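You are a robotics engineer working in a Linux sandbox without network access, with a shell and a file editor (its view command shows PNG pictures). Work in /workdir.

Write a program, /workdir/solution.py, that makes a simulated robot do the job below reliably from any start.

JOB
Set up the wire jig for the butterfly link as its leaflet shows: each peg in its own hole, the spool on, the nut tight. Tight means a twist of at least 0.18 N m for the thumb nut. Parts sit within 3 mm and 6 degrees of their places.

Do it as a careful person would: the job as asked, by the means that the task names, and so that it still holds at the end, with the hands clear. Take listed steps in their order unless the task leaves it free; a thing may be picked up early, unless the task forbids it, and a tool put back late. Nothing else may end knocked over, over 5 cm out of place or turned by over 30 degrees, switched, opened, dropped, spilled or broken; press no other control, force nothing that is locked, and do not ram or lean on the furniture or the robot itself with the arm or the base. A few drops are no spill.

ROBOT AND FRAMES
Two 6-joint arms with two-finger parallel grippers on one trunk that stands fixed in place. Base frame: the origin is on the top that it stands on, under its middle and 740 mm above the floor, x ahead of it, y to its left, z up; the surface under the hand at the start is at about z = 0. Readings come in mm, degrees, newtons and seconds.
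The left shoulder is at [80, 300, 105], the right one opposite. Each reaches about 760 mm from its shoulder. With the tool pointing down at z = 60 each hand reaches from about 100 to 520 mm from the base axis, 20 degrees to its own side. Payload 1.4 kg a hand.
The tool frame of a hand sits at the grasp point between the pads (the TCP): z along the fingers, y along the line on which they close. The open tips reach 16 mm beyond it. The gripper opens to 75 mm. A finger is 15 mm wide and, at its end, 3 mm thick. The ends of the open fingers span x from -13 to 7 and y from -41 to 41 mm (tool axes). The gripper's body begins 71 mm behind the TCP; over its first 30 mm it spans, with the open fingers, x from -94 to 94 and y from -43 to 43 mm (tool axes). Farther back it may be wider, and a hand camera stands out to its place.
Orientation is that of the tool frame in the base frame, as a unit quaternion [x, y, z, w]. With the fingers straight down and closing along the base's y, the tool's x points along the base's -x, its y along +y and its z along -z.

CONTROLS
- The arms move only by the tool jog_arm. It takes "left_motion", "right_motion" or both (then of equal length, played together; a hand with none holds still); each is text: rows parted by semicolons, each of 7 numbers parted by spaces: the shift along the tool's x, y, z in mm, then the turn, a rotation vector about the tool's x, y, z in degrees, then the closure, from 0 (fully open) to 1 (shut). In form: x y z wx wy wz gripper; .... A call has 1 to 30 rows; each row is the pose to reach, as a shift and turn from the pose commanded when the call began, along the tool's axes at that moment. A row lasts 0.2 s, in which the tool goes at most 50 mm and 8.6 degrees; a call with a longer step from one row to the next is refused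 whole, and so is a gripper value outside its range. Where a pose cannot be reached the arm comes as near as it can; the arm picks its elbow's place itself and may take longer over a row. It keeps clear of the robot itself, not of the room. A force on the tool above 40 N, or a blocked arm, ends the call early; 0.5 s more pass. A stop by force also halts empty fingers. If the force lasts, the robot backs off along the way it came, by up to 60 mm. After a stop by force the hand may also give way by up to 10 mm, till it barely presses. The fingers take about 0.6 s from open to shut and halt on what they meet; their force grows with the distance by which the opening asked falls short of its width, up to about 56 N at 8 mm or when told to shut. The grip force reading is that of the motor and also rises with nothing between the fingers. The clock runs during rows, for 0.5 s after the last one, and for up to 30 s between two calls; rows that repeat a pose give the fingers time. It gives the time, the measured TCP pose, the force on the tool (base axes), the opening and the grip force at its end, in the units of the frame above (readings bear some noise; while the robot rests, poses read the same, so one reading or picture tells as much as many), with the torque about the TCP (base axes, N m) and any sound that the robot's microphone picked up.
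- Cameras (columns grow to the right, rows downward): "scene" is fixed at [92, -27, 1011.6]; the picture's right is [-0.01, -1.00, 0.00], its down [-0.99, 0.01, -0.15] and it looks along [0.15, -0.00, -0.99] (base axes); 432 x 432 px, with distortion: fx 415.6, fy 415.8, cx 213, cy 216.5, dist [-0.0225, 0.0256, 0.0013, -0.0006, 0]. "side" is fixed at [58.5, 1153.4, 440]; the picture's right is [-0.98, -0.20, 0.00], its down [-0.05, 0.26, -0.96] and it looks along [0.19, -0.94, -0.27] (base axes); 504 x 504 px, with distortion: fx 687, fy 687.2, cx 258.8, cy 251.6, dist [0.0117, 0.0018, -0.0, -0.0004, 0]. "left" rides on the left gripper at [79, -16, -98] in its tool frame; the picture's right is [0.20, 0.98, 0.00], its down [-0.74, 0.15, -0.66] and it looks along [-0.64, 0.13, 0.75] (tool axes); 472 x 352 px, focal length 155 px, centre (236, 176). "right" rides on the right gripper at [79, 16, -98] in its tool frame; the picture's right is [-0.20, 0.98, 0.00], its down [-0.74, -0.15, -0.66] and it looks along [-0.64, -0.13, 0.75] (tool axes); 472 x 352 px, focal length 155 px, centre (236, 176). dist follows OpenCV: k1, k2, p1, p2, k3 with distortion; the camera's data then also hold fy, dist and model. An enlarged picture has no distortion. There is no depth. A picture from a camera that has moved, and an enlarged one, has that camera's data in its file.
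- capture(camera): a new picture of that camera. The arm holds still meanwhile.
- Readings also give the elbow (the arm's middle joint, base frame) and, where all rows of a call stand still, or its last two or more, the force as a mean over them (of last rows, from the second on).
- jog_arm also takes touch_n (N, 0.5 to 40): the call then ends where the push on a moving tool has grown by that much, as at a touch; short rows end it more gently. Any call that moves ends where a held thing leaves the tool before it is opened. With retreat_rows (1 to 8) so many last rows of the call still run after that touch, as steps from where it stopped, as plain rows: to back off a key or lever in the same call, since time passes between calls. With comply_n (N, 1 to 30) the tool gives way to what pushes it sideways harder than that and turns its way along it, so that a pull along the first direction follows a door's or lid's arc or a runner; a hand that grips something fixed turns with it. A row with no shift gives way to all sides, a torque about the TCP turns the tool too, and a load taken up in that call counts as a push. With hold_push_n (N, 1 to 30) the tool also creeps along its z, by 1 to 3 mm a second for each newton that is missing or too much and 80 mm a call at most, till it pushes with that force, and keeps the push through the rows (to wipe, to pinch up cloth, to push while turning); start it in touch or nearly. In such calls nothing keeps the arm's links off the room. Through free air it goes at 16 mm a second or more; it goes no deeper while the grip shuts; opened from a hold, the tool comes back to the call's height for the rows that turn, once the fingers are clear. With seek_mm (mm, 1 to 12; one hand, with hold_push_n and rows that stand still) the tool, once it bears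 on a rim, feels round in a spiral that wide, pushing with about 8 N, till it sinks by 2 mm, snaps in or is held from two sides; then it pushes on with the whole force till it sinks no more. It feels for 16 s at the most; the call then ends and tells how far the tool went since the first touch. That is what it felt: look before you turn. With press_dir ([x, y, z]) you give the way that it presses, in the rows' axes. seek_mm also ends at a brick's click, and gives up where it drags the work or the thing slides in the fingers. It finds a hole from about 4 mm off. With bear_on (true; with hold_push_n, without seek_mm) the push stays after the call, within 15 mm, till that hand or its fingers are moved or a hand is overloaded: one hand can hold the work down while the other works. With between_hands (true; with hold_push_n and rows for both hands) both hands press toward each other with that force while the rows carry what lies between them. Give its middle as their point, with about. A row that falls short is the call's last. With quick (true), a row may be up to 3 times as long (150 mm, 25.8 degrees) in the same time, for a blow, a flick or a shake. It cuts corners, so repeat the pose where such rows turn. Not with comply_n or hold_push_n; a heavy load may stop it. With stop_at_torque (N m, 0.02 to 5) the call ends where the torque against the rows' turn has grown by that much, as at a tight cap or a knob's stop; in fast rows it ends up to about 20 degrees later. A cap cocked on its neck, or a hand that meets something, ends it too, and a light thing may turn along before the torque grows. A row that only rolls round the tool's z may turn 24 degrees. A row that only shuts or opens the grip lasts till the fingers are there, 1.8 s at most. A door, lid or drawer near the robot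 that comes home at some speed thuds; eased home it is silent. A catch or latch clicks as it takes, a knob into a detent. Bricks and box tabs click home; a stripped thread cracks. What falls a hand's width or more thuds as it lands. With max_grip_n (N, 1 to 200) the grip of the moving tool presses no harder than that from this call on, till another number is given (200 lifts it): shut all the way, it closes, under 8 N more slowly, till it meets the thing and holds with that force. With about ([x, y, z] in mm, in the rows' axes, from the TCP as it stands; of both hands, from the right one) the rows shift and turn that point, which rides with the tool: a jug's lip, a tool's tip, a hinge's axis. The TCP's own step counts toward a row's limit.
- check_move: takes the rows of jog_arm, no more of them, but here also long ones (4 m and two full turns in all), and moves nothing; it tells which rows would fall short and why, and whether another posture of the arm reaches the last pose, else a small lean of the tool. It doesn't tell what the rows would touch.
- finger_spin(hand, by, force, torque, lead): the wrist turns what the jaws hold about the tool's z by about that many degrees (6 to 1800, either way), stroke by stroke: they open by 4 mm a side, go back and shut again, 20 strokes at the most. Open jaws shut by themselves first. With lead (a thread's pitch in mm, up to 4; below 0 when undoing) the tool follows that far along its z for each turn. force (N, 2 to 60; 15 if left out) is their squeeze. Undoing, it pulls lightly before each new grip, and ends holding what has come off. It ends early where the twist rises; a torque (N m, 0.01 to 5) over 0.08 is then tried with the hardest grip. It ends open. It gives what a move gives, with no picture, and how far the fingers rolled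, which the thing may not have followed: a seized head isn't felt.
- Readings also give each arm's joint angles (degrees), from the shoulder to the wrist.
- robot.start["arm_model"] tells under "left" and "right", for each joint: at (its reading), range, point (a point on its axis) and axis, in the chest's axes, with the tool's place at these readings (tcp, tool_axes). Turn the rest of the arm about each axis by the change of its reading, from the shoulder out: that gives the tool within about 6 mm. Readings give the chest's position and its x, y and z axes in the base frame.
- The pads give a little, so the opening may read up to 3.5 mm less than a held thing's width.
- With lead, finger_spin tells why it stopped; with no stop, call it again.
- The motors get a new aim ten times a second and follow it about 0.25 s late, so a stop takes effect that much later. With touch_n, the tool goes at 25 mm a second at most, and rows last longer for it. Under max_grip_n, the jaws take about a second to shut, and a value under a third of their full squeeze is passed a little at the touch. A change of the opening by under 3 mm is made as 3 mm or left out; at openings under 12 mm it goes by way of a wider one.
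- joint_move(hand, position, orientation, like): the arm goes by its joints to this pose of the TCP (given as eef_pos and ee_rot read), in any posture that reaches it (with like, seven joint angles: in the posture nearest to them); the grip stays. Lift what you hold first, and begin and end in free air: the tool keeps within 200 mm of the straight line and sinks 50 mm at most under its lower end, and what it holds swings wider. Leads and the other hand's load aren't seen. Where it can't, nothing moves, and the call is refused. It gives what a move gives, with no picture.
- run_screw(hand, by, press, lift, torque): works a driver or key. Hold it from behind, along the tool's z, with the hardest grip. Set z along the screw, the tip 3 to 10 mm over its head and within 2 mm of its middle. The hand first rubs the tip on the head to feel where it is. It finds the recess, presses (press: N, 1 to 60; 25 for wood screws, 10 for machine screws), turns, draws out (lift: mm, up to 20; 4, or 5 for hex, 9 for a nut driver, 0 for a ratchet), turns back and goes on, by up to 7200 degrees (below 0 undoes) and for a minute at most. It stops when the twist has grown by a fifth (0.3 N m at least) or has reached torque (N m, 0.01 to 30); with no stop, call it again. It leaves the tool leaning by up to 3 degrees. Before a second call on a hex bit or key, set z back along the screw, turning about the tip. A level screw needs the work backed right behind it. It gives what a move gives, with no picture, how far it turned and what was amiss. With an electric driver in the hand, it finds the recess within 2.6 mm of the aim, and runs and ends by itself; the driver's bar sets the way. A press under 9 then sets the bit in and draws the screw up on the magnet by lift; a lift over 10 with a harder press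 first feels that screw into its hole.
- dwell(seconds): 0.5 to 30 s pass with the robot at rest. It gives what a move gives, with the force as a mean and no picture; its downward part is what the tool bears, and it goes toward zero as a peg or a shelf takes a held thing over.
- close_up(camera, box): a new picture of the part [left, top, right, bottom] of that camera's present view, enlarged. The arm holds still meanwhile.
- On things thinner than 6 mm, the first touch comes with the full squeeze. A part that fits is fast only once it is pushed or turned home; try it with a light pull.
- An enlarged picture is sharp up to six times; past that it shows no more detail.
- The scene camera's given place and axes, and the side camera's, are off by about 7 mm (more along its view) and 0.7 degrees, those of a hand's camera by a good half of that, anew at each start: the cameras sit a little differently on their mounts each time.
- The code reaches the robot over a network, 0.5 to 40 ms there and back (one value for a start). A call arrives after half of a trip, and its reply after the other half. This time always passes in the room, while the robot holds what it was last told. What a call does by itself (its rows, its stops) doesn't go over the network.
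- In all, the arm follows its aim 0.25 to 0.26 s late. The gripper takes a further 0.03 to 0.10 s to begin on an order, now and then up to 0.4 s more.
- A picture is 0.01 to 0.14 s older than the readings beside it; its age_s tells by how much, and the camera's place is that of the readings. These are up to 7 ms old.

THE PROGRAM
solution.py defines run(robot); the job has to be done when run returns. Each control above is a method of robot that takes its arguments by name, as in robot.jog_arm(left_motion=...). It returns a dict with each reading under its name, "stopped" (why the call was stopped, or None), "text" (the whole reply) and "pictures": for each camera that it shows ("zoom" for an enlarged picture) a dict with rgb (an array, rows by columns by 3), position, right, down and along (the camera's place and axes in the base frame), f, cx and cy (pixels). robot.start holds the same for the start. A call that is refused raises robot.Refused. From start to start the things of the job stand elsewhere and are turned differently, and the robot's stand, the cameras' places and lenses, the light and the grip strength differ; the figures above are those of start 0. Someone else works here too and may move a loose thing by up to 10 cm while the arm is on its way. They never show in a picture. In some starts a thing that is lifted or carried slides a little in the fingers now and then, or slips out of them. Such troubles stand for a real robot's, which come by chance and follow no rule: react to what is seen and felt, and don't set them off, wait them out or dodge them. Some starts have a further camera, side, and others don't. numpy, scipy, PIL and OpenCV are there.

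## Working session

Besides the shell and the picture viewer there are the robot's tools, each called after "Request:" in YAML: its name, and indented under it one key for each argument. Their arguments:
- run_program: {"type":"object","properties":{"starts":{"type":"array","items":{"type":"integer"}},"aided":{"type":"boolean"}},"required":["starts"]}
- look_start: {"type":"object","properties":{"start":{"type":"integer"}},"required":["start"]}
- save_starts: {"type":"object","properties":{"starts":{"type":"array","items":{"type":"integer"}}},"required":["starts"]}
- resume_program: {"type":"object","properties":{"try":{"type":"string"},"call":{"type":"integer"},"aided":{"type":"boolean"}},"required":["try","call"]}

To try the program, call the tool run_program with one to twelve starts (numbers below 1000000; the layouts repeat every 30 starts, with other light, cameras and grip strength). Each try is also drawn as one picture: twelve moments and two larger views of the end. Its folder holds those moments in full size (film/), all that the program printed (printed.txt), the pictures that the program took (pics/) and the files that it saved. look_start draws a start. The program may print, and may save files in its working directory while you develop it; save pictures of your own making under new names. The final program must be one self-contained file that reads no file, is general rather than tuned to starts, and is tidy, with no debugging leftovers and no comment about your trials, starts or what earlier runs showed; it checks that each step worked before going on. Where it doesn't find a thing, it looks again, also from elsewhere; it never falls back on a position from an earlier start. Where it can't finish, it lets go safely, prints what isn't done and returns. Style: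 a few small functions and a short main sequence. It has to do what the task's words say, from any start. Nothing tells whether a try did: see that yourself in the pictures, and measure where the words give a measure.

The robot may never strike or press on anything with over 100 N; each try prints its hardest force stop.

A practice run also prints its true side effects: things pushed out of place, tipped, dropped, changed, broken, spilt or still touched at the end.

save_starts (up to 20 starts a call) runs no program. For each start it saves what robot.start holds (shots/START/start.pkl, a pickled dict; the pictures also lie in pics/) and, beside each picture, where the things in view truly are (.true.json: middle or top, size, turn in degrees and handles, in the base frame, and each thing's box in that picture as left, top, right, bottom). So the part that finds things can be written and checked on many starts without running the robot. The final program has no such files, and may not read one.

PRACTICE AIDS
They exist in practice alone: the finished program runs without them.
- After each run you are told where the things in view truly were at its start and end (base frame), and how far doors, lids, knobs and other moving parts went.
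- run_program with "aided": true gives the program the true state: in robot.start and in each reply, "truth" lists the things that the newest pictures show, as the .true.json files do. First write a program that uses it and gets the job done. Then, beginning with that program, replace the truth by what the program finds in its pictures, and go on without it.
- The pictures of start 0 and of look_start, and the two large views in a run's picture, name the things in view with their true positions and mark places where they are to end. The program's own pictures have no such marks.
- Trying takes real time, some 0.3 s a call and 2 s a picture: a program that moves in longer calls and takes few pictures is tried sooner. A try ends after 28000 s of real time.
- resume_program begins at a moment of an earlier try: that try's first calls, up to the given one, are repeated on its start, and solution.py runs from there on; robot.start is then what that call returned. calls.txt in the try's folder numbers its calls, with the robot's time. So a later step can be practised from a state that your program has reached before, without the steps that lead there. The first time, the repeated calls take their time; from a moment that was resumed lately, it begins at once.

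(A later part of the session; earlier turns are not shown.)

```bash
cd /workdir && cat src/s2b_parts.py src/s2_view.py
```

```text
# ---------------------------------------------------------------- seeing the parts

def ramp(values, zero, one):
    return np.clip((values - zero) / (one - zero), 0, 1)


def tint(rgb, kind):
    """How much each pixel has the colour of that kind of part, from 0 to 1."""
    hue, saturation, value = cv2.split(cv2.cvtColor(rgb / 255, cv2.COLOR_RGB2HSV))

    def near(middle, width, least):
        return ramp(np.abs((hue - middle + 180) % 360 - 180), width + 4, width) * ramp(saturation, least - .12, least)

    if kind == "collar":
        return ramp(saturation, .36, .26) * ramp(value, .25, .45)
    if kind == "spool":
        return np.maximum(ramp(value, .6, .45) * (1 - near(125, 55, .15)), near(24, 10, .65))
    if kind == "nut":
        return np.maximum(near(48, 14, .56), ramp(value, .95, 1) * near(52, 14, .1))
    return near(*{"blue": (222, 18, .33), "red": (358, 10, .52), "yellow": (50, 10, .52)}[kind])


@functools.lru_cache(maxsize=None)
def own_outline(shape, polar, distance):
    """Visible edges (points, directions, weights) of a shape seen from a place in its x-z plane."""
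    eye = distance * np.array([np.sin(np.radians(polar)) + 1e-6, 0, np.cos(np.radians(polar))])
    corners = np.array(shape.profile, float)
    sides = np.roll(corners, -1, 0) - corners
    normals, edges = unit(sides[:, ::-1] * [1, -1]), []
    for i, (r, z) in enumerate(corners):
        angles = np.linspace(0, 2 * np.pi, int(2 * np.pi * r), endpoint=False)
        cos, sin = np.cos(angles), np.sin(angles)
        before, after = (out * (eye[0] * cos - r) + up * (eye[2] - z) > 0 for out, up in normals[[i - 1, i]])
        crease = .6 if normals[i - 1] @ normals[i] < .5 else shape.chamfer_contrast
        edges.append(np.c_[r * cos, r * sin, z + 0 * cos, -sin, cos, 0 * cos, (before ^ after) + crease * (before & after)])
        out, up = normals[i]
        if out > .1 and abs(r - up * (eye[2] - z) / out) < eye[0]:
            cos = (r - up * (eye[2] - z) / out) / eye[0]
            line = corners[i] + np.arange(.5, norm(sides[i]))[:, None] * unit(sides[i])
            for sin in np.sqrt(1 - cos ** 2) * np.array([-1, 1]):
                plane = np.array([[cos, sin, 0], [0, 0, 1]])
                edges.append(np.c_[line @ plane, np.tile([*unit(sides[i]) @ plane, 1], (len(line), 1))])
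    edges = np.vstack(edges)
    sight = edges[:, None, :3] + unit(eye - edges[:, :3])[:, None] * np.arange(1, 45, 1.5)[:, None]
    off_axis = np.hypot(sight[..., 0], sight[..., 1])
    outside = corners[:np.argmax(corners[:, 1]) + 1]
    blocked = (off_axis >= 1.23 * shape.bore) & (off_axis < np.interp(sight[..., 2], *outside.T[::-1], 0, 0) - .2)
    edges = edges[(edges[:, 6] > 0) & ~blocked.any(1)]
    return edges[:, :3], edges[:, 3:6], edges[:, 6]


def outline(part, view):
    """The part's visible edges: their places, pixels, normals in the picture and weights."""
    eye = apply(inv(part.pose), view.eye)
    points, directions, weights = own_outline(part.shape, round(angle_between(UP, eye)), 1.2 ** round(np.log(norm(eye)) / np.log(1.2)))
    pose = part.pose @ turn("z", np.degrees(np.arctan2(eye[1], eye[0])))
    points = apply(pose, points)
    pixels = view.pixels(points)
    along = unit(view.pixels(points + .1 * directions @ pose[:3, :3].T) - pixels)
    return points, pixels, along[:, ::-1] * [1, -1], weights


def evidence(view, kind):
    """For each pixel, the direction of its edge (as a doubled angle) and whether it has the part's colour."""
    image = cv2.GaussianBlur(np.log(view.rgb + 25), (0, 0), .7)
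    image += image - image.mean(2, keepdims=True)
    slope = cv2.Sobel(image, -1, 1, 0) + 1j * cv2.Sobel(image, -1, 0, 1)
    field = (slope ** 2).sum(2) / ((np.abs(slope) ** 2).sum(2) + .25 ** 2)
    edges = cv2.GaussianBlur(np.dstack([field.real, field.imag]), (0, 0), 1)
    return np.dstack([edges, tint(view.rgb, kind)]).astype(np.float32)


def template(part, view, reach, shown):
    """What the evidence looks like about a part that lies in the middle of the view, as far as it is shown."""
    points, pixels, normals, weights = outline(part, view)
    pixels = np.round(pixels - view.middle + reach).astype(np.int32)
    weights = weights * shown[pixels[:, 1], pixels[:, 0]]
    doubled = (normals[:, 0] + 1j * normals[:, 1]) ** 2 * weights / part.shape.girth
    image = np.zeros((2 * reach + 1, 2 * reach + 1, 3), np.float32)
    np.add.at(image, (pixels[:, 1], pixels[:, 0], slice(0, 2)), np.c_[doubled.real, doubled.imag])
    body = np.zeros(image.shape[:2], np.float32)
    pin = ((points - part.centre) @ part.axis < -part.shape.half - .1) & (part.shape.bore == 0)
    cv2.fillConvexPoly(body, cv2.convexHull(pixels[~pin]), 1)
    around = cv2.dilate(body, np.ones((5, 5))) - body
    image[..., 2] = shown * (.5 * body / body.sum() - .3 * (part.shape.bore == 0) * around / around.sum())
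    return image, .25 * weights.sum() / part.shape.girth


def match(view, kind, centre, radius, axes, scale):
    """Score the part for each axis, row and column about the centre; also gives a place's line of sight."""
    size = SHAPES[kind].size + 3
    facing, reach = view.facing(centre, radius + size, scale), int(size * scale)
    field, scores, grid = evidence(facing, kind), [], np.mgrid[-reach:reach + 1, -reach:reach + 1].T
    shown = view.shows(view.eye + norm(centre - view.eye) * facing.rays(facing.middle + grid.reshape(-1, 2)))
    for axis in axes:
        image, cost = template(Part(kind, frame_along(axis, centre)), facing, reach, shown.reshape(grid.shape[:2]) | (radius > 10))
        scores.append(cv2.matchTemplate(field, image, cv2.TM_CCORR) - cost)
    return np.array(scores), lambda row, col: facing.rays([col + reach, row + reach])


def resting(kind, axis, eye, ray, height=60.):
    """The part, slid along a line of sight till it rests on something, as near to that height as it can."""
    rim = SHAPES[kind].surface() @ frame_along(axis, eye)[:3, :3].T
    heights = np.arange(60., 0, -.5)
    centres = eye + ray * ((heights - eye[2]) / ray[2])[:, None]
    points = centres[:, None] + rim
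    gaps = np.min([points[..., 2]] + [box_distance(points, box + [[2, 2, -50], [-2, -2, 0]]) for box in (BOARD, PLATE, RACK)], axis=2)
    contacts = [np.argmax(gap < .25) for gap in gaps if gap.min() < .25]
    return Part(kind, frame_along(axis, centres[min(contacts, key=lambda i: abs(heights[i] - height) - 3 * gaps[:, i].min())]))


def edge_offsets(view, pixels, normals, reach):
    """How far along its normal the nearest clear edge lies from each pixel, and how clear it is."""
    steps = np.arange(-np.ceil(reach) - 1, np.ceil(reach) + 1.1, .5)
    lines = sample(view.smooth, pixels[:, None] + normals[:, None] * steps[:, None])
    slope = np.gradient(lines, .5, axis=1)
    strength = norm(2 * slope - slope.mean(2, keepdims=True), axis=2) / (lines.mean((1, 2))[:, None] + 25)
    strength = ndimage.gaussian_filter1d(strength, 1.2, axis=1)
    left, middle, right = strength[:, :-2], strength[:, 1:-1], strength[:, 2:]
    merit = (middle >= left) * (middle > right) * np.sqrt(middle) * np.exp(-(steps[1:-1] / reach) ** 2)
    best = np.arange(len(pixels)), merit.argmax(1)
    left, middle, right = left[best], middle[best], right[best]
    offsets = steps[1:-1][best[1]] + .25 * (right - left) / np.maximum(2 * middle - left - right, 1e-9)
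    clear = (merit[best] > 0) * middle ** 2 / (middle ** 2 + .035 ** 2)
    return offsets * (clear > 0), clear


def refine(part, view, spread):
    """Fit the part's pose to the edges in the view. The spread (mm, degrees) tells how far off it may be."""
    prior, total, part = 1 / np.square(spread), np.zeros(6), Part(part.kind, part.pose)
    for reach in (2., 1.5, 1., 1., .7, .7, .5):
        points, pixels, normals, weights = outline(part, view)
        weights, scale = weights * view.shows(points), view.f / ((part.centre - view.eye) @ view.pose[:3, 2])
        offsets, clear = edge_offsets(view, pixels, normals, max(reach * scale, 1.5))
        pull = np.stack([((view.pixels(points + .01 * way) - pixels) * normals).sum(1) for way in np.eye(3)], 1) * 100
        slope = np.c_[pull, np.radians(np.cross(points - part.centre, pull))]
        agree = clear / (1 + (offsets / max(.35 * reach * scale, .6)) ** 2) ** 2
        trust = weights ** 2 * agree / (1 + .15 * scale) ** 2
        step = np.linalg.solve(np.diag(prior) + slope.T @ (slope * trust[:, None]), slope.T @ (trust * offsets) - prior * total)
        total += step
        part.pose = screw(np.r_[part.centre + step[:3], step[3:]]) @ frame(part.pose[:3, :3])
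    part.score = (weights * (agree - .25)).sum() / part.shape.girth
    return part


def locate(guess, view, radius, axes, spread):
    """The pose near the guess, starting from one of the axes or from the guess itself, that best explains the view."""
    axes = np.array([guess.axis, *axes])
    scores, ray = match(view, guess.kind, guess.centre, radius, axes, 2.)
    merits, found = scores.max((1, 2)), []
    ranked = np.argsort(-merits)
    stem_first = axes @ (guess.centre - view.eye) > 0
    tried = {0, *ranked[:5], *ranked[stem_first[ranked]][:2], *ranked[~stem_first[ranked]][:2]}
    for i, farther in itertools.product(tried, (-1.4, 0, 1.4)):
        sight = ray(*np.unravel_index(scores[i].argmax(), scores[i].shape))
        centre = view.eye + sight * (norm(guess.centre - view.eye) + farther * spread[2])
        part = refine(Part(guess.kind, frame_along(axes[i], centre)), view, spread)
        faint_boss = .35 * (part.kind == "nut") * ramp(part.axis @ sight, 0, .5)
        found.append((merits[i] + 2.5 * part.score + faint_boss - .01 * min(angle_between(part.axis, guess.axis), 8), part))
        part.score += merits[i]
    return max(found, key=lambda option: option[0])[1]


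def all_axes(kind):
    return directions(15, 180 if SHAPES[kind].stem else 90)


def axes_near(axis):
    return directions(7, 14) @ frame_along(axis, (0, 0, 0))[:3, :3].T


def levelled(part, view):
    """The part fitted again as standing or lying exactly, if it nearly does."""
    axis = -part.axis if part.tilt > 90 and not part.shape.stem else part.axis
    if 6 < part.tilt % 90 < 84:
        return Part(part.kind, frame_along(axis, part.centre), part.score)
    axis = axis * ([0, 0, 1] if abs(axis[2]) > .5 else [1, 1, 0])
    return Part(part.kind, refine(Part(part.kind, frame_along(axis, part.centre)), view, [3, 3, 3, .4, .4, 5]).pose, part.score)


def slid(part, eye, centre, weights=np.eye(3)):
    """The part moved along its line of sight to where it is nearest to the centre."""
    ray = part.centre - eye
    return Part(part.kind, shift(ray * (ray @ weights @ (centre - part.centre)) / (ray @ weights @ ray)) @ part.pose, part.score)


def grounded(part, eye):
    """The part moved along its line of sight onto what it seems to rest on, or into the hole that it stands in."""
    top = resting(part.kind, part.axis, eye, part.centre - eye, part.centre[2]).centre
    in_hole = part.tilt < 10 and not part.shape.bore and top[2] > RACK[1, 2] + part.shape.half + 6
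    rest = min([top, top - in_hole * part.shape.stem * UP], key=lambda centre: abs(centre[2] - part.centre[2]))
    return slid(part, eye, rest, np.diag(UP)) if -7 < rest[2] - part.centre[2] < 14 else part


# ---------------------------------------------------------------- pictures

class View:
    """An enlarged picture and the pose from which it was taken."""

    def __init__(self, picture, pose, arm=None):
        self.rgb, self.pose, self.arm = picture["rgb"].astype(np.float32), pose, arm
        self.f, self.middle = picture["f"], np.array([picture["cx"], picture["cy"]]) - .5
        if arm:
            self.reading, self.joints, self.opening = camera_pose(picture) @ inv(arm.mount), arm.joints, arm.opening

    @property
    def eye(self):
        return self.pose[:3, 3]

    def project(self, local):
        return self.middle + self.f * local[..., :2] / np.maximum(local[..., 2:], 1.)

    def pixels(self, points):
        return self.project((points - self.eye) @ self.pose[:3, :3])

    def rays(self, pixels):
        flat = (np.asarray(pixels, float) - self.middle) / self.f
        return unit(np.concatenate([flat, np.ones_like(flat[..., :1])], -1) @ self.pose[:3, :3].T)

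    def at_height(self, pixels, z):
        rays = self.rays(pixels)
        return self.eye + rays * (z - self.eye[2]) / rays[..., 2:]

    def contains(self, pixels, border=0.):
        return ((pixels >= border) & (pixels <= np.array(self.rgb.shape[1::-1]) - 1 - border)).all(-1)

    def shows(self, points):
        """Which points lie in the picture and not behind a finger of the hand that took it."""
        shown = self.contains(self.pixels(points), 3)
        if self.arm:
            points, eye = apply(self.arm.lens @ inv(self.pose), points), self.arm.lens[:3, 3]
            x, y, z = (points[:, None] + (eye - points)[:, None] * np.linspace(0, .7, 45)[:, None]).T
            depth = np.abs(y) - self.opening / 2
            shown &= ~((z < TIP + 1) & (x < 8) & (x > finger_back(z) - 1) & (depth > -.4) & (depth < 6.5 - .2 * z)).any(0)
        return shown

    def smooth(self):
        return cv2.GaussianBlur(self.rgb, (0, 0), .9)

    def facing(self, centre, radius, scale):
        """The view turned straight at the centre and cut to the radius, scale pixels to the mm."""
        view, half = copy.copy(self), int(radius * scale)
        view.pose, view.f = frame_along(centre - self.eye, self.eye), scale * norm(centre - self.eye)
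        view.middle = np.array([half, half], float)
        grid = np.stack(np.meshgrid(*[np.arange(2 * half + 1)] * 2), -1)
        view.rgb = sample(cv2.GaussianBlur(self.rgb, (0, 0), .35 * self.f / view.f), self.pixels(self.eye + 100 * view.rays(grid)))
        return view

    def from_above(self, low, high, z, scale):
        """The picture as a map of the level z, scale pixels to the mm, and where it is covered."""
        xs, ys = np.meshgrid(np.arange(low[0], high[0], 1 / scale), np.arange(low[1], high[1], 1 / scale))
        pixels = self.pixels(np.stack([xs, ys, np.full_like(xs, z)], -1))
        return sample(self.rgb, pixels), self.contains(pixels)


def sample(image, pixels):
    grid = pixels.astype(np.float32).reshape(len(pixels), -1, 2)
    values = cv2.remap(image, grid, None, cv2.INTER_LINEAR, borderMode=cv2.BORDER_REPLICATE)
    return values.reshape(pixels.shape[:-1] + image.shape[2:])


def close_up(cell, camera, pose, centre, radius):
    """An enlarged picture of the ball about the centre, by a camera at that pose."""
    whole = View(cell.robot.start["pictures"][camera], pose)
    corners = whole.pixels(centre + radius * directions(45, 180))
    size = np.array(whole.rgb.shape[1::-1])
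    half = size / 2 * np.clip((np.ptp(corners, axis=0) / size).max(), 1 / 6, 1)
    middle = np.clip((corners.min(0) + corners.max(0)) / 2, half, size - half)
    box = [int(round(value)) for value in (*(middle - half), *(middle + half))]
    return cell.call("close_up", camera=camera, box=box)["pictures"]["zoom"]


def look(cell, arm, centre, radius):
    """A view of a place in the room from a hand's camera or, with no arm, from the scene camera."""
    if arm is None:
        return View(close_up(cell, "scene", cell.scene_pose, centre, radius), cell.scene_pose)
    picture = close_up(cell, arm.name, arm.pose @ arm.lens, centre, radius)
    return View(picture, arm.local @ arm.corrected(camera_pose(picture) @ inv(arm.mount), arm.joints) @ arm.lens, arm)


def look_at_hand(arm, centre, radius):
    """A view in the tool frame."""
    return View(close_up(arm.cell, arm.name, arm.lens, np.array(centre), radius), arm.lens, arm)


# ---------------------------------------------------------------- finding the jig

def dark_spots(view, low, high, scale=3):
    """Middles of the round dark spots, as large as the jig's holes, at the level of its plate."""
    level = PLATE_TOP - 1
    image, covered = view.from_above(low, high, level, scale)
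    grey = cv2.GaussianBlur(image.mean(2), (0, 0), .4 * scale)
    ground = cv2.morphologyEx(grey, cv2.MORPH_CLOSE, cv2.getStructuringElement(cv2.MORPH_ELLIPSE, (11 * scale,) * 2))
    dark = 1 - grey / (ground + 3)
    response = cv2.GaussianBlur(np.clip(dark - .25, 0, .3), (0, 0), 2 * scale)
    covered = ndimage.minimum_filter(covered, 11 * scale, mode="constant")
    peaks = (response == ndimage.maximum_filter(response, 8 * scale)) & (response > .07) & covered
    spots, reach = [], 5 * scale
    for row, col in np.argwhere(peaks):
        patch = np.clip(dark[row - reach:row + reach + 1, col - reach:col + reach + 1] - .65 * dark[row, col], 0, .1)
        if patch.any() and not patch[[0, -1]].any() and not patch[:, [0, -1]].any():
            spots.append([*(low + (ndimage.center_of_mass(patch)[::-1] + np.array([col, row]) - reach) / scale), level])
    return np.array(spots).reshape(-1, 3)


def match_grid(spots, max_shift):
    """Pair the spots with the jig's holes by growing the grid from a seed; gives both lists of indices."""
    best, grid = (0, [], []), HOLES[:, :2]
    if len(spots) < 8:
        return best[1:]
    tree = cKDTree(spots[:, :2])
    crowded = np.argsort(tree.query(spots[:, :2], 8)[0].sum(1))
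    for seed, hole in itertools.product(spots[crowded[:3], :2], grid):
        if norm(seed - hole) > max_shift:
            continue
        placed = grid + seed - hole
        for reach, tolerance in ((27, 5), (45, 3), (200, 3), (200, 2)):
            gaps, nearest = tree.query(placed)
            good = (gaps < tolerance) & (norm(grid - hole, axis=1) < reach)
            warp = cv2.findHomography(grid[good], spots[nearest[good], :2])[0] if good.sum() >= 5 else None
            if warp is None:
                break
            placed = cv2.perspectiveTransform(grid[None], warp)[0]
        else:
            best = max(best, (good.sum() - .01 * norm(seed - hole), np.flatnonzero(good), nearest[good]), key=lambda m: m[0])
    return best[1:]


def match_near(spots, max_shift, parts):
    """Pair the spots with empty holes nearby, by the shift on which most of them agree; a smaller shift is likelier."""
    offsets = spots - HOLES[:, None] + UP
    empty = np.array([[all(part.distance(hole + UP) > 0 for part in parts)] for hole in HOLES])
    holes, chosen = np.nonzero((norm(offsets, axis=2) < max_shift) & empty)
    votes = offsets[holes, chosen]
    agreeing = max(norm(votes[:, None] - votes, axis=2) < 2.5, key=lambda same: same.sum() - .15 * norm(votes[same].mean(0)), default=[])
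    return holes[agreeing], chosen[agreeing]


def resect(view, points, pixels, spread):
    """The view's pose that best explains the pixels, given how far off it may be (mm, degrees)."""
    spread = np.repeat(spread, 3)

    def errors(step):
        seen = view.project(apply(inv(view.pose @ screw(step)), points))
        return np.r_[(seen - pixels).ravel() / .35, step / spread]

    return view.pose @ screw(least_squares(errors, np.zeros(6), loss="soft_l1").x)


def register(view, max_shift, spread, parts=()):
    """Correct the view's pose by the jig's holes; gives the indices of the holes that it shows."""
    low, high = HOLES.min(0)[:2] - max_shift - 10, HOLES.max(0)[:2] + max_shift + 10
    spots = dark_spots(view, low, high)
    holes, chosen = match_grid(spots, max_shift) if max_shift > 15 else match_near(spots, max_shift, parts)
    if len(holes) < 5:
        return []
    view.pose = resect(view, HOLES[holes] - UP, view.pixels(spots[chosen]), spread)
    return holes


def find_jig(cell):
    """Place the robot and the scene camera in the jig's frame."""
    cell.base = np.eye(4)
    cell.scene_pose = camera_pose(cell.robot.start["pictures"]["scene"])
    for middle in ((290, 30), (290, 200), (290, -140)):
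        view = look(cell, None, np.r_[middle, PLATE_TOP], 210)
        spots = dark_spots(view, np.subtract(middle, 230.), np.add(middle, 230.), 2)
        if len(spots) < 30:
            continue
        gaps, near = cKDTree(spots).query(spots, 5)
        links = (spots[near] - spots[:, None])[np.abs(gaps - 18) < 1.5]
        field = np.median(spots[(np.abs(gaps - 18) < 1.5).sum(1) >= 3], axis=0)
        heading = np.degrees(np.angle(((links[:, 0] + 1j * links[:, 1]) ** 4).sum())) / 4
        found = []
        for quarter in range(4):
            base = shift(HOLES.mean(0) * [1, 1, 0]) @ turn("z", -heading - 90 * quarter) @ shift(-field * [1, 1, 0])
            holes, chosen = match_grid(apply(base, spots), 40)
            if len(holes) >= 28:
                base = shift((HOLES[holes] - apply(base, spots[chosen])).mean(0) * [1, 1, 0]) @ base
                ends = apply(inv(base), [[x, y, PLATE_TOP] for x in (-55, 122) for y in (-45, -25, 25, 45)])
                light = sample(view.rgb, view.pixels(ends)).mean(1)
                found.append((light[:4].mean() - light[4:].mean(), base))
        if found:
            cell.base = max(found, key=lambda guess: guess[0])[1]
            cell.scene_pose = cell.base @ cell.scene_pose
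            view = look(cell, None, HOLES.mean(0), 90)
            if len(register(view, 8, (9, .7))) >= 25:
                cell.scene_pose = view.pose
                return
    raise Trouble("the jig was not found")
```

```bash
cd /workdir && cat src/s7_act.py
```

```text
# ---------------------------------------------------------------- handling the parts

def sight_part(arm, part, radius, axes):
    """The part as the hand's camera shows it near where it is expected. Its size there corrects the hand's pose."""
    view, known = look(arm.cell, arm, part.centre, part.shape.size + radius + 3), radius < 8
    seen = locate(part, view, radius, axes, [min(radius, 12) / 2] * 3 + [6] * 3)
    seen = levelled(locate(seen, view, 3, axes_near(seen.axis), [3, 3, 3, 5, 5, 5]), view)
    placed = slid(seen, view.eye, part.centre) if known or arm.cell.other(arm).held else grounded(seen, view.eye)
    note('sight', part.kind, placed.centre, 'raw', seen.centre[2], 'moved', placed.centre - part.centre, 'tilt', seen.tilt, 'turned', angle_between(seen.axis, part.axis), 'score', seen.score); shot(view, seen)  #dbg
    if seen.score < .85:
        raise Trouble(f"the {part.kind} is not where it was")
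    arm.local = shift((.45 if known else .85) * (placed.centre - seen.centre)) @ arm.local
    return placed


def sight_held(arm, lifted=True):
    """Check that the part is in the fingers and see how it sits. Once lifted, it has most likely slid down."""
    held, down = arm.held, -arm.pose[2, :3]
    if not -5 < arm.opening - width(held) < 2:
        raise Trouble(f"the {held.kind} is not in the fingers")
    view = look_at_hand(arm, held.centre, held.shape.size + 10)
    squared = unit(held.axis * ([0, 1, 0] if by_faces(held) else [1, 0, 1]))
    axes = np.array([turn("y", angle)[:3, :3] @ squared for angle in range(-30, 31, 6)])
    seen = locate(held, view, 8, axes, [2, 2, 2, 3, 5, 3])
    likely = slid(seen, view.eye, held.centre, np.eye(3) + np.outer(down, down) * (-.9 if lifted else 9)).centre
    raw = seen.centre.copy()  #dbg
    seen.pose[:3, 3] += np.clip(.8 - .15 * norm(likely - held.centre), 0, 1) * (likely - seen.centre)
    note('held', seen.centre, 'raw', raw, 'moved', seen.centre - held.centre, 'axis', seen.axis, 'turned', angle_between(seen.axis, held.axis), 'score', seen.score, 'open', arm.opening); shot(view, seen)  #dbg
    if seen.score < .5:
        raise Trouble(f"the {held.kind} sits badly in the fingers")
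    arm.held = seen


def sight_jig(arm):
    """Correct the hand's pose by the holes that its camera shows."""
    view = look(arm.cell, arm, HOLES.mean(0), 62)
    before = view.pose
    holes = register(view, 14, (3, .7), arm.cell.parts)
    if len(holes) == 0:
        raise Trouble("the jig's holes are not to be seen")
    was = arm.pose  #dbg
    arm.local = view.pose @ inv(before) @ arm.local
    note('jig', len(holes), unscrew(inv(was) @ arm.pose))  #dbg


def approach(stance, opening=None):
    """Take the other arm out of the way and go to where the stance begins."""
    arm = stance.arm
    arm.cell.attempt = stance.pose
    park(arm.cell.other(arm))
    if opening:
        arm.grip(opening)
    travel(arm, stance.ready)


def close_on(stance, part):
    """Bring the fingers round the part, led by the camera, and shut them."""
    arm, beside_body = stance.arm, by_stem(stance.hold) and abs(part.axis @ stance.way) < .7
    stops = np.array([(part.shape.half + 12) * stance.way, 0 * UP]) - 4 * beside_body * part.axis
    arm.grip(stance.opening)
    for stop in [*stops, 0 * UP][:2 + beside_body]:
        arm.settle(shift(stop) @ aligned(stance.pose, stance.hold.pose, part.pose), within=1.5)
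        part = sight_part(arm, part, 6, axes_near(part.axis))
        arm.settle(shift(stop) @ aligned(stance.pose, stance.hold.pose, part.pose), within=1)
    arm.held = Part(part.kind, inv(arm.pose) @ part.pose)
    note('closing', arm.held.centre - stance.hold.centre, arm.held.axis)  #dbg
    arm.held.pose[1, 3] = stance.hold.centre[1]
    arm.grip(0, max_grip_n=40)
    sight_held(arm, lifted=False)


def lift(arm, seat):
    """Raise the held part clear of what it stood on or in."""
    on_seat = arm.load.apart(seat) < 12
    arm.nudge(max(30, on_seat * (entry_height(seat) + 12 + seat.centre[2] - arm.load.centre[2])) * UP)


def pick(cell, parts, seat):
    """Take up the part that is easiest to bring to the seat; gives the arm that holds it."""
    for _ in range(4):
        part, stance = plan_grasp(cell, parts, seat)
        approach(stance, stance.opening + 12)
        room = min([40] + [part.apart(other) for other in cell.parts if other.kind == part.kind and other is not part])
        seen = sight_part(stance.arm, part, max(room / 2, 9), all_axes(part.kind))
        as_planned = angle_between(seen.axis, part.axis) < 10 and norm(seen.centre - part.centre) < (5 if stance.cost > 2 else 10)
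        part.pose = seen.pose
        if as_planned:
            close_on(stance, seen)
            cell.parts.remove(part)
            lift(stance.arm, seat)
            return stance.arm
    raise Trouble(f"it is not clear how the {seat.kind} lies")


def let_go(arm, opening, away):
    arm.held = None
    arm.grip(opening)
    arm.nudge(away)


def lower(arm, goal, steer=False, stride=2.5):
    """Lower the held part's nose to the goal step by step. Gives False, easing off, if something bears it first."""
    free, lag = arm.force[2], 0.
    while (miss := goal - arm.load.nose)[2] < -1:
        step = np.r_[.6 * steer * miss[:2], np.clip(miss[2], -stride, -1.5)]
        arm.nudge(step)
        lag = max(0., lag + miss[2] - step[2] - (goal - arm.load.nose)[2])
        note('  down', arm.load.nose - goal, 'lag', lag, arm.force)  #dbg
        if lag > 1 and lag + arm.force[2] - free > 10:
            arm.nudge(.7 * lag * UP)
            return False
    return True


def lay_down(arm):
    put, rest, stance = plan_rest(arm)
    note('lay', put.centre, put.axis, stance.cost)  #dbg
    approach(stance)
    arm.settle(shift(12 * UP) @ stance.pose, within=2)
    lower(arm, put.nose - 8 * UP)
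    note('laid', arm.load.centre - put.centre)  #dbg
    let_go(arm, arm.opening + 12, 35 * stance.way)
    arm.cell.parts.append(rest)


def hand_over(giver, seat):
    """Pass a part that is held by its stem to the other hand, which takes it by its body."""
    sight_held(giver)
    stance, joints = plan_meeting(giver, seat)
    taker = stance.arm
    travel(giver, joints)
    sight_held(giver)
    taker.grip(stance.opening + 20)
    travel(taker, stance.ready)
    close_on(stance, sight_part(taker, giver.load, 20, axes_near(giver.load.axis)))
    let_go(giver, giver.opening + 14, -45 * giver.pose[:3, 2])
    park(giver)
    return taker


# ---------------------------------------------------------------- fitting the parts

def allowed_gap(seat):
    """How high above its seat a part may stay when it is put on; the nut stays on the thread."""
    return 11. if seat.kind == "nut" else 2.


def held_gap(arm, seat):
    """How high the hand's camera shows the held part above its seat."""
    sight_jig(arm)
    sight_held(arm)
    note('gap', arm.load.nose - seat.nose, arm.force)  #dbg
    return (arm.load.nose - seat.nose)[2]


def put_on(arm, seat):
    """Lead the held part by sight into its hole or over the stud, and down till something bears it."""
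    mouth = seat.nose + entry_height(seat) * UP
    for height in (4, -4):
        sight_jig(arm)
        if not lower(arm, mouth + height * UP, steer=True):
            return
    if lower(arm, seat.nose + (allowed_gap(seat) + 2) * UP, stride=6):
        lower(arm, seat.nose - 8 * UP)


def insert(arm, seat):
    """Bring the held part down on its seat and let go of it. Gives False if it is not held well enough for that."""
    for attempt in range(4):
        stance = seat_stance(arm, seat, arm.held)
        if stance.cost > 25 or arm.held.tilt < (165 if seat.kind == "nut" else 137):
            return False
        approach(stance)
        sight_held(arm)
        if angle_between(arm.held.axis, stance.hold.axis) > 4 or norm(arm.held.centre - stance.hold.centre) > 5:
            continue
        arm.settle(shift((entry_height(seat) + 11) * UP) @ aligned(stance.pose, arm.held.pose, seat.pose), within=1.5)
        put_on(arm, seat)
        gap = held_gap(arm, seat)
        if gap > allowed_gap(seat) + 2:
            note('BLOCKED', arm.load.nose - seat.nose - entry_height(seat) * UP)  #dbg
            arm.jog([np.zeros(6)] * 3, hold_push_n=12 + 4 * attempt, seek_mm=7, press_dir=(-arm.pose[2, :3]).round(3).tolist())
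            note('seek', arm.load.nose - seat.nose - entry_height(seat) * UP, arm.force)  #dbg
            gap = held_gap(arm, seat)
        if gap < allowed_gap(seat) + 2:
            let_go(arm, stance.opening, 30 * stance.way)
            return True
        if abs(gap - entry_height(seat)) < 5:
            on_rim = slid(arm.load, apply(arm.pose, arm.lens[:3, 3]), seat.centre + entry_height(seat) * UP, np.diag(UP))
            arm.held.pose = inv(arm.pose) @ on_rim.pose
        lift(arm, seat)
    raise Trouble(f"the {seat.kind} does not go on")


def seat_gap(arm, seat):
    """How high the hand's camera shows the part above its seat; endless if it is not there."""
    sight_jig(arm)
    guess = Part(seat.kind, shift(allowed_gap(seat) / 3 * UP) @ seat.pose)
    view = look(arm.cell, arm, guess.centre, seat.shape.size + 14)
    seen = slid(locate(guess, view, 10, axes_near(UP), [3] * 6), view.eye, seat.centre, np.diag([1, 1, 0]))
    note('SEATED', seat.kind, seen.centre - seat.centre, seen.tilt, seen.score); shot(view, seen)  #dbg
    gap = (seen.centre - seat.centre)[2]
    return gap if seen.score > .85 and seen.tilt < 5 and seen.apart(seat) < 2 and gap > -2.5 else np.inf


def hover(cell, seat):
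    """Bring an empty hand over the seat; gives its stance there."""
    parts, cell.parts = cell.parts, [part for part in cell.parts if part.fitted or part.apart(seat) > 40]
    stance = cheapest(seat_stance(arm, seat, best_hold(arm, seat)[1]) for arm in cell.arms)
    cell.parts = parts
    if stance.arm is None:
        raise Trouble(f"the {seat.kind}'s place is out of reach")
    approach(stance, stance.opening)
    return stance


def stroke_span(stance, seat):
    """From and to which turn, from the stance, the hand can go round the nut."""
    arm, span = stance.arm, []
    hand = hand_spheres(stance.opening, arm.side)
    for sign in (-1, 1):
        angle, joints = 0, stance.ready
        while abs(angle) < 150:
            joints = arm.solve(turned(stance.pose, seat.centre, angle + 10 * sign), joints, margin=6.)
            if joints is None or clearance(arm, joints, hand[hand[:, 2] < -20]) < 12:
                break
            angle += 10 * sign
        span.append(angle)
    first = max(span[0], min(-85, span[1] - 170))
    return first, min(span[1], first + 170)


def run_down(stance, seat, gap):
    """Spin the nut lightly, stroke by stroke, till it resists; gives the twist that the free strokes took."""
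    arm, (first, last), drags = stance.arm, stroke_span(stance, seat), []
    start = turned(stance.pose, seat.centre, first)
    arm.grip(stance.opening)
    arm.move(shift(25 * UP) @ start)
    arm.settle(start, within=1.5)
    nut = Part("nut", shift(gap * UP) @ seat.pose)
    view = look(arm.cell, arm, nut.centre, nut.shape.size + 10)
    nut = slid(locate(nut, view, 5, [UP], [3] * 6), view.eye, nut.centre, np.diag(UP))
    note('nut', first, last, nut.centre - seat.centre, nut.score); shot(view, nut)  #dbg
    start = shift((nut.centre - seat.centre) * [1, 1, 0]) @ start
    for _ in range(int((gap + 3) / PITCH * 360 / max(last - first, 30))):
        arm.move(start)
        arm.grip(0, max_grip_n=15)
        if abs(arm.opening - width(stance.hold)) > 5:
            raise Trouble("the nut is not between the fingers")
        resists = arm.roll(nut.centre, last - first, stop_at_torque=.15)
        note('  stroke', arm.pose[:3, 3] - seat.centre, arm.force, arm.twist, arm.opening, resists)  #dbg
        drags += [] if resists else [arm.twist]
        arm.grip(stance.opening)
        if resists:
            break
        arm.roll(nut.centre, first - last)
    return drags


def tighten(cell, seat):
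    """Run the nut down to the collar and twist it until it is tight."""
    stance, drags = hover(cell, seat), []
    arm, gap = stance.arm, seat_gap(stance.arm, seat)
    for _ in range(4):
        if gap > allowed_gap(seat):
            raise Trouble("the nut is not on the stud")
        drags += run_down(stance, seat, gap)
        arm.nudge(25 * UP)
        arm.move(shift(25 * UP) @ stance.pose)
        gap = seat_gap(arm, seat)
        if gap < 2:
            arm.settle(stance.pose, within=1)
            arm.grip(0, max_grip_n=200)
            twists, wanted = [0], NUT_TWIST + np.clip(np.median(drags or [.1]), 0, .25)
            while min(twists[-2:]) < wanted and twists[-1] < wanted + .2 and len(twists) < 35:
                arm.roll(seat.centre, 1.5)
                twists.append(arm.twist)
            note('TWISTS', wanted, twists)  #dbg
            let_go(arm, stance.opening, 30 * UP)
            if twists[-1] >= wanted:
                return
    raise Trouble("the nut does not come tight")


def fit(cell, seat):
    """Bring a part to the seat. Gives False if it has only been laid down to be taken anew."""
    if not cell.loose(seat.kind):
        search(cell, seat.kind)
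    parts = cell.loose(seat.kind)
    arm = pick(cell, [part for part in parts if box_distance(part.centre * [1, 1, 0], PLATE) <= 0] or parts, seat)
    if by_stem(arm.held):
        arm = hand_over(arm, seat)
    if not insert(arm, seat):
        lay_down(arm)
        return False
    if seat_gap(arm, seat) > allowed_gap(seat):
        raise Trouble(f"the {seat.kind} is not in its place")
    return True


def empty_hands(cell, seat):
    """Lay down what is held and get both hands clear."""
    for arm in sorted(cell.arms, key=lambda arm: 1 + by_stem(arm.held) if arm.held else 0):
        other = cell.other(arm)
        if norm((arm.pose - other.pose)[:3, 3]) < 80:
            let_go(arm, arm.opening + 12, -70 * arm.pose[:3, 2])
        elif arm.held and arm.opening > 2:
            lift(arm, seat)
            lay_down(arm)
        elif clearance(arm, arm.joints, loaded_hand(arm)) < 20:
            let_go(arm, arm.opening + 6, 35 * UP)
        arm.held = None


def persist(cell, seat):
    """Fit a part at the seat. After each trouble, clear the hands, look anew and try again."""
    troubled = False
    for _ in range(15):
        try:
            if troubled:
                empty_hands(cell, seat)
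                look_around(cell)
            if (troubled and seat_gap(hover(cell, seat).arm, seat) <= allowed_gap(seat)) or fit(cell, seat):
                if seat.kind == "nut":
                    tighten(cell, seat)
                cell.parts = [part for part in cell.parts if part.fitted or part.apart(seat) > 10] + [seat]
                return
            troubled = False
        except Trouble as trouble:
            print(f"{seat.kind}: {trouble}")
            note('TROUBLE', trouble)  #dbg
            troubled = True
            cell.failures.append(cell.attempt)
    raise Trouble(f"the {seat.kind} could not be fitted")


def unfilled(cell):
    return [seat for seat in SEATS if seat not in cell.parts]


def give_up(cell):
    """Leave nothing in the hands and take them away, as far as that can be done."""
    with contextlib.suppress(Trouble):
        empty_hands(cell, (unfilled(cell) or SEATS)[0])
    for arm in cell.arms:
        with contextlib.suppress(Trouble):
            if arm.held:
                lower(arm, arm.load.nose * [1, 1, 0] - 8 * UP)
                let_go(arm, arm.opening + 12, 35 * UP)
            park(arm)


def run(robot):
    cell = Cell(robot)
    try:
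        for arm in cell.arms:
            arm.follow(joint_line(arm, arm.joints, arm.parked))
        find_jig(cell)
        calibrate(cell)
        look_around(cell)
        for _ in range(3):
            for seat in unfilled(cell):
                persist(cell, seat)
            look_around(cell)
            if not unfilled(cell):
                note('DONE')  #dbg
                return
    except Trouble as trouble:
        print(f"Stopped: {trouble}.")
        note('TROUBLE final', trouble)  #dbg
        give_up(cell)
    print("Not fitted:", ", ".join(seat.kind for seat in unfilled(cell)) or "nothing")
```

```bash
cd /workdir && ls -t my | head -30 && grep -l check_move my/*.py; cat src/s0_head.py | sed -n 1,86p
```

```text
src_v6
a.png
shots.py
t41.py
t29.py
t40.py
t38.py
t39.py
selfcol.pkl
t37.py
t36.py
t35.py
src_v5
res.sh
t34.py
t33.py
t32.py
t31.py
t30.py
t28.py
sub.py
t27.py
src_v4
t.py
calls.py
t26.py
t25.py
o1.txt
o2.txt
t20.py
"""Set up the wire jig for the butterfly link.

Units are mm, degrees and newtons. All places are in the jig's frame: the origin lies on the table
under the middle of the plate, x runs from the stud toward the holes, y toward the leaflet, z up.
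A part's frame has its origin in the middle of its body and z along its axis, up when it is fitted.
"""
import contextlib
import copy
import functools
import itertools
from dataclasses import dataclass

import cv2
import numpy as np
from scipy import ndimage
from scipy.optimize import differential_evolution, least_squares
from scipy.spatial import cKDTree
from scipy.spatial.transform import Rotation

inv, norm = np.linalg.inv, np.linalg.norm
UP = np.array([0., 0., 1.])

# ---------------------------------------------------------------- the kit and its leaflet

PLATE_TOP = 28.
HOLES = np.array([[-21.5 + 18 * col, 36. - 18 * row, PLATE_TOP] for row in range(5) for col in range(7)])
STUD = np.array([-72.5, 0., PLATE_TOP])
STUD_TOP = 82.
BOARD = np.array([[-252., -90, 0], [268, 190, 10]])
PLATE = np.array([[-107.5, -56, 0], [107.5, 56, PLATE_TOP]])
RACK = np.array([[138., -42, 0], [266, 102, 25]])
BASKET = np.array([[429., -105, 0], [680, 215, 90]])
LEAFLET_FOOT, LEAFLET_SPAN, LEAFLET_LEAN = 212., (-235., 270.), np.radians(27)
TILES = np.array([[x, y, 15.] for x in (-270, -70, 130, 330) for y in (-120, 105)])
OUTER_TILES = np.array([[x, y, 15.] for x, y in [(-480, -100), (-480, 130), (-370, 330), (400, 330), (-100, -320), (130, -320), (330, -320)]])
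PITCH, NUT_TWIST = 1.25, .27

# (row, column) in the leaflet's view from above; the stud lies beside column 0
PATTERN = {"blue": [(2, 3), (0, 3), (3, 0), (3, 6)], "yellow": [(1, 1), (1, 5)], "red": [(4, 2), (4, 4)]}


@dataclass(frozen=True)
class Shape:
    """A solid of revolution: a body about the origin and, under it, a thinner stem (pin or boss)."""
    radius: float
    half: float
    stem_radius: float
    stem: float
    bore: float
    chamfer_contrast: float
    profile: tuple

    @property
    def size(self):
        return norm(self.profile, axis=1).max()

    @property
    def girth(self):
        """About the length of its outline."""
        return 7 * self.radius + 4 * self.half

    def surface(self):
        angles = np.radians(np.arange(0, 360, 15))
        return np.vstack([np.c_[r * np.cos(angles), r * np.sin(angles), z + 0 * angles] for r, z in self.profile])


def peg_shape(r):
    corners = (0, -20), (2.1, -20), (3, -18.8), (3, -9), (r, -8.8), (r, 8), (r - 1, 9), (0, 9)
    return Shape(r, 9., 3., 11., 0., .3, tuple((.99 * r, .99 * z) for r, z in corners))


SHAPES = {
    "blue": peg_shape(7.), "yellow": peg_shape(13.), "red": peg_shape(10.),
    "spool": Shape(25., 15., 0., 0., 4.5, .4, ((4.5, -15), (25, -15), (25, -12), (21.8, -12), (21.8, 12), (25, 12),
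                                               (25, 15), (5.5, 15), (4.5, 14))),
    "collar": Shape(15., 4.5, 0., 0., 4.5, .4, ((5.5, -4.5), (14.4, -4.5), (15, -3.9), (15, 3.9), (14.4, 4.5),
                                                (5.5, 4.5), (4.5, 3.5), (4.5, -3.5))),
    "nut": Shape(13., 4.5, 7., 5., 4.1, .6, ((4.9, -9.3), (7, -9.3), (7, -4.5), (12, -4.45), (13.2, -3.6),
                                             (13.2, 3.6), (12, 4.5), (4.9, 4.5), (4.1, 3.7), (4.1, -8.5))),
}


class Trouble(Exception):
    """A step that did not work."""
```

```bash
cd /workdir && cat src/s3_arm.py
```

```text
# ---------------------------------------------------------------- the arms

JOINTS = [0, 1, 3, 4, 5, 6]
OPEN = 75.
TIP = 16.
STAND_PLATE = np.array([[-38., -102, 0], [38, 102, 4]])
PADS = np.array([.5, 0, TIP - 4])
ASKED_STOPS = {"stop_at_torque": "torque", "seek_mm": "sank", "touch_n": "as was asked"}


def finger_back(z):
    """Tool x of a finger's sloping edge; its straight edge, toward the camera, is at x = 7."""
    return np.interp(z, [-50, -38, -14, TIP], [-97, -56, -28.5, -5])


@functools.lru_cache(maxsize=300)
def hand_spheres(opening, side):
    """Spheres (x, y, z, radius) that outline the hand in the tool frame, padded away from the tips."""
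    spheres = []
    for z, sign in itertools.product([16, 13, 10, 6, 2, -3, -9, -16, -24, -32, -40, -50, -60], (-1, 1)):
        thickness, pad = 3 + (TIP - z) * .25, (TIP - z) * .06
        for x in np.linspace(finger_back(z), 7, 4 + int((TIP - z) / 10)):
            spheres += [(x, sign * (opening / 2 + y), z, pad) for y in (0, thickness)]
    reach = max(38., opening / 2 + 18)
    spheres += [(x, y * reach, -73, 16) for x in (-82, -55, -28, -2) for y in (-1, -.5, 0, .5, 1)]
    spheres += [(-43, 0, z, 36) for z in (-105, -135, -165, -195)] + [(-82, 0, -102, 24)]
    spheres += [(x, -side * 12, -120 + x * .12, 12) for x in (5, 25, 45, 65)] + [(84, -side * 20, -110, 26)]
    return np.array(spheres, float)


def camera_pose(picture):
    axes = np.column_stack([picture["right"], picture["down"], picture["along"]])
    return frame(Rotation.from_matrix(axes).as_matrix(), picture["position"])


class Arm:
    """One arm: its kinematics, the errors found in them, and its moves."""

    def __init__(self, cell, name):
        self.cell, self.name, self.side = cell, name, 1 if name == "left" else -1
        start = cell.robot.start
        model = start["arm_model"][name]
        self.home, self.limits = np.array(model["at"])[JOINTS], np.array(model["range"])[JOINTS]
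        self.points = np.array(model["point"])[JOINTS] + start["chest position"]
        self.axes = unit(np.array(model["axis"])[JOINTS])
        self.home_pose = frame(Rotation.from_matrix(np.array(model["tool_axes"]).T).as_matrix(),
                               np.add(model["tcp"], start["chest position"]))
        self.mount = inv(self.reading) @ camera_pose(start["pictures"][name])
        self.lens, self.offsets, self.stand_error = self.mount, np.zeros(6), np.zeros(3)
        self.tool_error, self.local = np.eye(4), np.eye(4)
        self.parked = np.array([55. * self.side * self.axes[0, 2], -35, 108, 80, 90, 0])
        self.closure, self.held, self.idle_force = 0., None, 0.

    @property
    def reading(self):
        state = self.cell.state
        return frame(Rotation.from_quat(state[self.name + "_ee_rot"]).as_matrix(), state[self.name + "_eef_pos"])

    @property
    def joints(self):
        return np.array(self.cell.state[self.name + "_joint angles"])[JOINTS]

    @property
    def opening(self):
        return self.cell.state[self.name + "_opening"]

    @property
    def force(self):
        return self.cell.base[:3, :3] @ self.cell.state[self.name + "_ft_force"]

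    @property
    def twist(self):
        """The torque against a clockwise turn about the upright."""
        return self.cell.state[self.name + "_moment"][2]

    @property
    def pose(self):
        return self.local @ self.corrected(self.reading, self.joints)

    @property
    def load(self):
        """The held part as it lies in the room."""
        return Part(self.held.kind, self.pose @ self.held.pose)

    @property
    def base(self):
        return self.cell.base @ shift(self.stand_error)

    @property
    def foot(self):
        return apply(self.base, self.points[0])

    def chain(self, joints):
        """The tool's pose and each joint's point and axis in the base frame."""
        rotation, position, points, axes = np.eye(3), np.zeros(3), [], []
        for point, axis, angle in zip(self.points, self.axes, np.radians(joints - self.home)):
            points.append(rotation @ point + position)
            axes.append(rotation @ axis)
            rotation = rotation @ cv2.Rodrigues(axis * angle)[0]
            position = points[-1] - rotation @ point
        return frame(rotation, position) @ self.home_pose, np.array(points), np.array(axes)

    def forward(self, joints):
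        return self.base @ self.chain(joints + self.offsets)[0] @ self.tool_error

    def corrected(self, reading, joints):
        """Where the tool truly is when the motors read this pose."""
        return self.forward(joints) @ inv(self.chain(joints)[0]) @ reading

    def solve(self, pose, near=None, margin=3.):
        """The joint readings that put the tool at the pose, or None."""
        goal = inv(self.base) @ pose @ inv(self.tool_error)
        if near is None:
            away = goal[:3, 3] - 150 * goal[:3, 2] - self.points[0]
            near = np.array([np.degrees(np.arctan2(away[1], away[0])) * self.axes[0, 2], 20, 85, 55, 90, 0])
        joints, weight, last = near.copy(), np.array([1, 1, 1, 3, 3, 3.]), np.inf
        for _ in range(30):
            tool, points, axes = self.chain(joints + self.offsets)
            twist = np.degrees(cv2.Rodrigues(goal[:3, :3] @ tool[:3, :3].T)[0][:, 0])
            error = np.r_[goal[:3, 3] - tool[:3, 3], twist] * weight
            if norm(error) < .03:
                return joints
            if abs(last - norm(error)) < .005 * last:
                break
            last = norm(error)
            slope = np.vstack([np.radians(np.cross(axes, tool[:3, 3] - points)).T, axes.T]) * weight[:, None]
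            step = np.linalg.solve(slope.T @ slope + .02 * np.eye(6), slope.T @ error)
            joints = np.clip(joints + step * min(1, 35 / np.abs(step).max()),
                             self.limits[:, 0] + margin, self.limits[:, 1] - margin)
        return None

    def slack(self, joints):
        """Degrees to the nearest joint limit."""
        return np.minimum(joints - self.limits[:, 0], self.limits[:, 1] - joints).min()

    def spheres(self, joints, hand):
        """The hand's spheres and those of the links, placed in the room."""
        tool, points, _ = self.chain(joints + self.offsets)
        links = np.vstack([np.linspace(points[1], points[2], 5)[2:4], np.linspace(points[2], points[3], 5), points[4]])
        centres = apply(self.base, np.vstack([apply(tool @ self.tool_error, hand[:, :3]), links]))
        return centres, np.r_[hand[:, 3], [45.] * len(links)]

    def rows(self, steps):
        return "; ".join(" ".join(f"{value:.3f}" for value in (*step, self.closure)) for step in steps)

    def jog(self, steps, **options):
        """Play the rows; gives whether they ended early in a way that the options ask for."""
        stopped = self.cell.call("jog_arm", **{self.name + "_motion": self.rows(steps)}, **options)["stopped"]
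        if stopped and not any(words in stopped for option, words in ASKED_STOPS.items() if option in options):
            raise Trouble(stopped)
        return bool(stopped)

    def steps_to(self, poses):
        """The rows that take the tool from where it is through the poses."""
        joints, steps = self.joints, []
        for pose in poses:
            joints = self.solve(inv(self.local) @ pose, joints, margin=0.)
            if joints is None:
                raise Trouble(f"the {self.name} arm cannot reach there")
            steps.append(unscrew(inv(self.reading) @ self.chain(joints)[0]))
        return steps

    def glide(self, step, **options):
        """Go in a straight line and let the joints come to rest."""
        count = int(np.clip(np.ceil(max(norm(step[:3]) / 10, norm(step[3:]) / 6)), 1, 28))
        return self.jog([step * min(i + 1, count) / count for i in range(count + 2)], **options)

    def move(self, pose, **options):
        return self.glide(*self.steps_to([pose]), **options)

    def nudge(self, vector, **options):
        """Shift the tool without turning it, so that the wrist's friction stays as it is."""
        return self.glide(np.r_[vector @ self.pose[:3, :3], 0, 0, 0], **options)

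    def roll(self, centre, angle, **options):
        """Turn the tool clockwise about the upright through the centre."""
        angles = np.linspace(0, angle, int(np.ceil(abs(angle) / 7.5)) + 1)[1:]
        steps = self.steps_to([turned(self.pose, centre, part_way) for part_way in angles])
        return self.jog(steps + steps[-1:], **options)

    def settle(self, pose, within):
        """Go gently to the pose and make up for what the soft joints leave undone. Ease off at a touch."""
        gain = np.interp(self.joints[2], [35, 65], [.3, .7])
        for _ in range(6):
            miss = apply(pose, PADS) - apply(self.pose, PADS)
            if norm(miss) > 6 or norm(unscrew(inv(self.pose) @ pose)[3:]) > 1.8:
                touched = self.move(pose, touch_n=14)
            else:
                touched = norm(miss) > within and self.nudge(gain * miss, touch_n=14)
            if touched or self.force[2] > self.idle_force + 7:
                note('TOUCH', apply(pose, PADS) - apply(self.pose, PADS), self.force, self.idle_force)  #dbg
                self.nudge(2 * UP)
                self.check_arrival(pose, 6)
                pose = shift(max(1, (self.pose - pose)[2, 3]) * UP) @ pose
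        self.check_arrival(pose, 6)

    def check_arrival(self, pose, within):
        if norm((self.pose - pose)[:3, 3]) > within:
            raise Trouble(f"the {self.name} hand did not get there")

    def follow(self, path):
        """Go through a row of joint readings."""
        self.local = np.eye(4)
        poses = [self.reading] + [self.chain(joints)[0] for joints in path]
        for first in range(0, len(path), 20):
            self.jog([unscrew(inv(poses[first]) @ pose) for pose in poses[first + 1:first + 21]])
            self.check_arrival(self.forward(path[:first + 20][-1]), 30)
        self.idle_force = self.force[2]

    def grip(self, opening, **options):
        self.closure = float(np.clip(1 - opening / OPEN, 0, 1))
        self.jog([np.zeros(6)] * 2, **options)
```

```bash
cd /workdir && ls runs 2>/dev/null | tail -3; ls | head -30; cat my/t38.py | head -60; cat my/calls.py; cat my/build.sh
```

```text
025_start69
025_start76
025_start77
__pycache__
my
pics
runs
shots
solution.py
src
start0
exec(open('/workdir/my/off.py').read())
from scipy.optimize import minimize
D=[(*d,38) for d in pickle.load(open('runs/023_start0/checks.pkl','rb'))]+pickle.load(open('runs/024_start0/checks.pkl','rb'));rb=Replay('023_start0');c=Cell(rb);a=c.arms[0]
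D=[(q,'meet' in t and 'another posture' not in t,o) for q,t,o in D if 'its end' not in t and abs(self_gap(a,q))<25]
y=np.array([d[1] for d in D]);O=np.array([d[2] for d in D]);CH=[a.chain(d[0]) for d in D]
T=np.array([c[0] for c in CH]);P=np.array([c[1] for c in CH]);A=np.array([c[2] for c in CH])
def seg(p,a,b):
    d=(b-a)[:,None];t=np.clip(((p-a[:,None])*d).sum(2)/(d*d).sum(2),0,1);return norm(p-a[:,None]-t[...,None]*d,axis=2)
S0=np.array([[88,-22,-115,20],[50,-10,-115,14],[-10,0,-110,35],[-83,0,-77,45],[-9,0,-77,48],[-32,0,-23,32],[-8,0,0,38.]])
def gap(v,full=False):
    S=v[7:].reshape(-1,4);ce=np.einsum('nij,kj->nki',T[:,:3,:3],S[:,:3])+T[:,None,:3,3];F=P[:,0]*[1,1,0]
    g=np.stack([seg(ce,P[:,1],P[:,2])-32,seg(ce,F,F+[0,0,v[0]])-v[1],seg(ce,P[:,1]-v[2]*A[:,1],P[:,1]+v[2]*A[:,1])-v[3],seg(ce,F+[0,v[4],v[5]],F+[0,-v[4],v[5]])-v[6]],1)-S[:,3]
    return g if full else g.min((1,2))
v0=np.r_[60,34,5,40,75,35,27,S0.ravel()];best=None;rng=np.random.default_rng(0)
for k in range(5):
    v=v0+rng.normal(size=len(v0))*3*(k>0)
    for s in (3,1.5,1):
        f=lambda v:np.log(1/(.01+.99/(1+np.exp(np.clip(gap(v)*(2*y-1)/s,-40,40))))).sum()+((v-v0)**2).sum()/300
        v=minimize(f,v,method='L-BFGS-B').x
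    if best is None or f(v)<best[0]: best=f(v),v
v=best[1];g=gap(v);print(best[0],v[:7]);print(v[7:].reshape(-1,4))
for o in (2,38,75):
  for lo in range(-12,18,3): m=(g>=lo)&(g<lo+3)&(O==o);print(lo,m.sum(),y[m].sum(),end=' | ')
  print()
G=gap(v,True);m=(abs(g)<6);print(np.bincount(G[m].reshape(m.sum(),-1).argmin(1),minlength=4*len(S0)).reshape(4,-1))
for i in np.flatnonzero(g*(2*y-1)>4)[:25]: print(D[i][0].round(),O[i],T[i,:3,3].round(),round(g[i]),divmod(G[i].argmin(),len(S0)))
# calls.py run a b
exec(open('/workdir/my/off.py').read())
import re
rb=Replay(sys.argv[1])
for a,b in zip(sys.argv[2::2],sys.argv[3::2]):
  for i in range(int(a),int(b)+1):
    nm,k,r=rb.log[i-1]
    if nm=='jog_arm' and not isinstance(r,str):
        h='left' if 'left_motion' in k else 'right'
        ex=re.findall(r'\(row[^)]*\)',r['text'])
        print(i,h[0],np.array(k[h+'_motion'].split(';')[-1].split(),float).round(1).tolist(),r[h+'_eef_pos'],[round(x) for x in r[h+'_joint angles']],'F',r[h+'_ft_force'],r[h+'_moment'],r[h+'_opening'],*ex[:1],'STOP' if r['stopped'] else '')
#!/bin/bash
cd /workdir; cat src/s*.py "$@" my/devlog.py > solution.py; python3 -m py_compile solution.py
```

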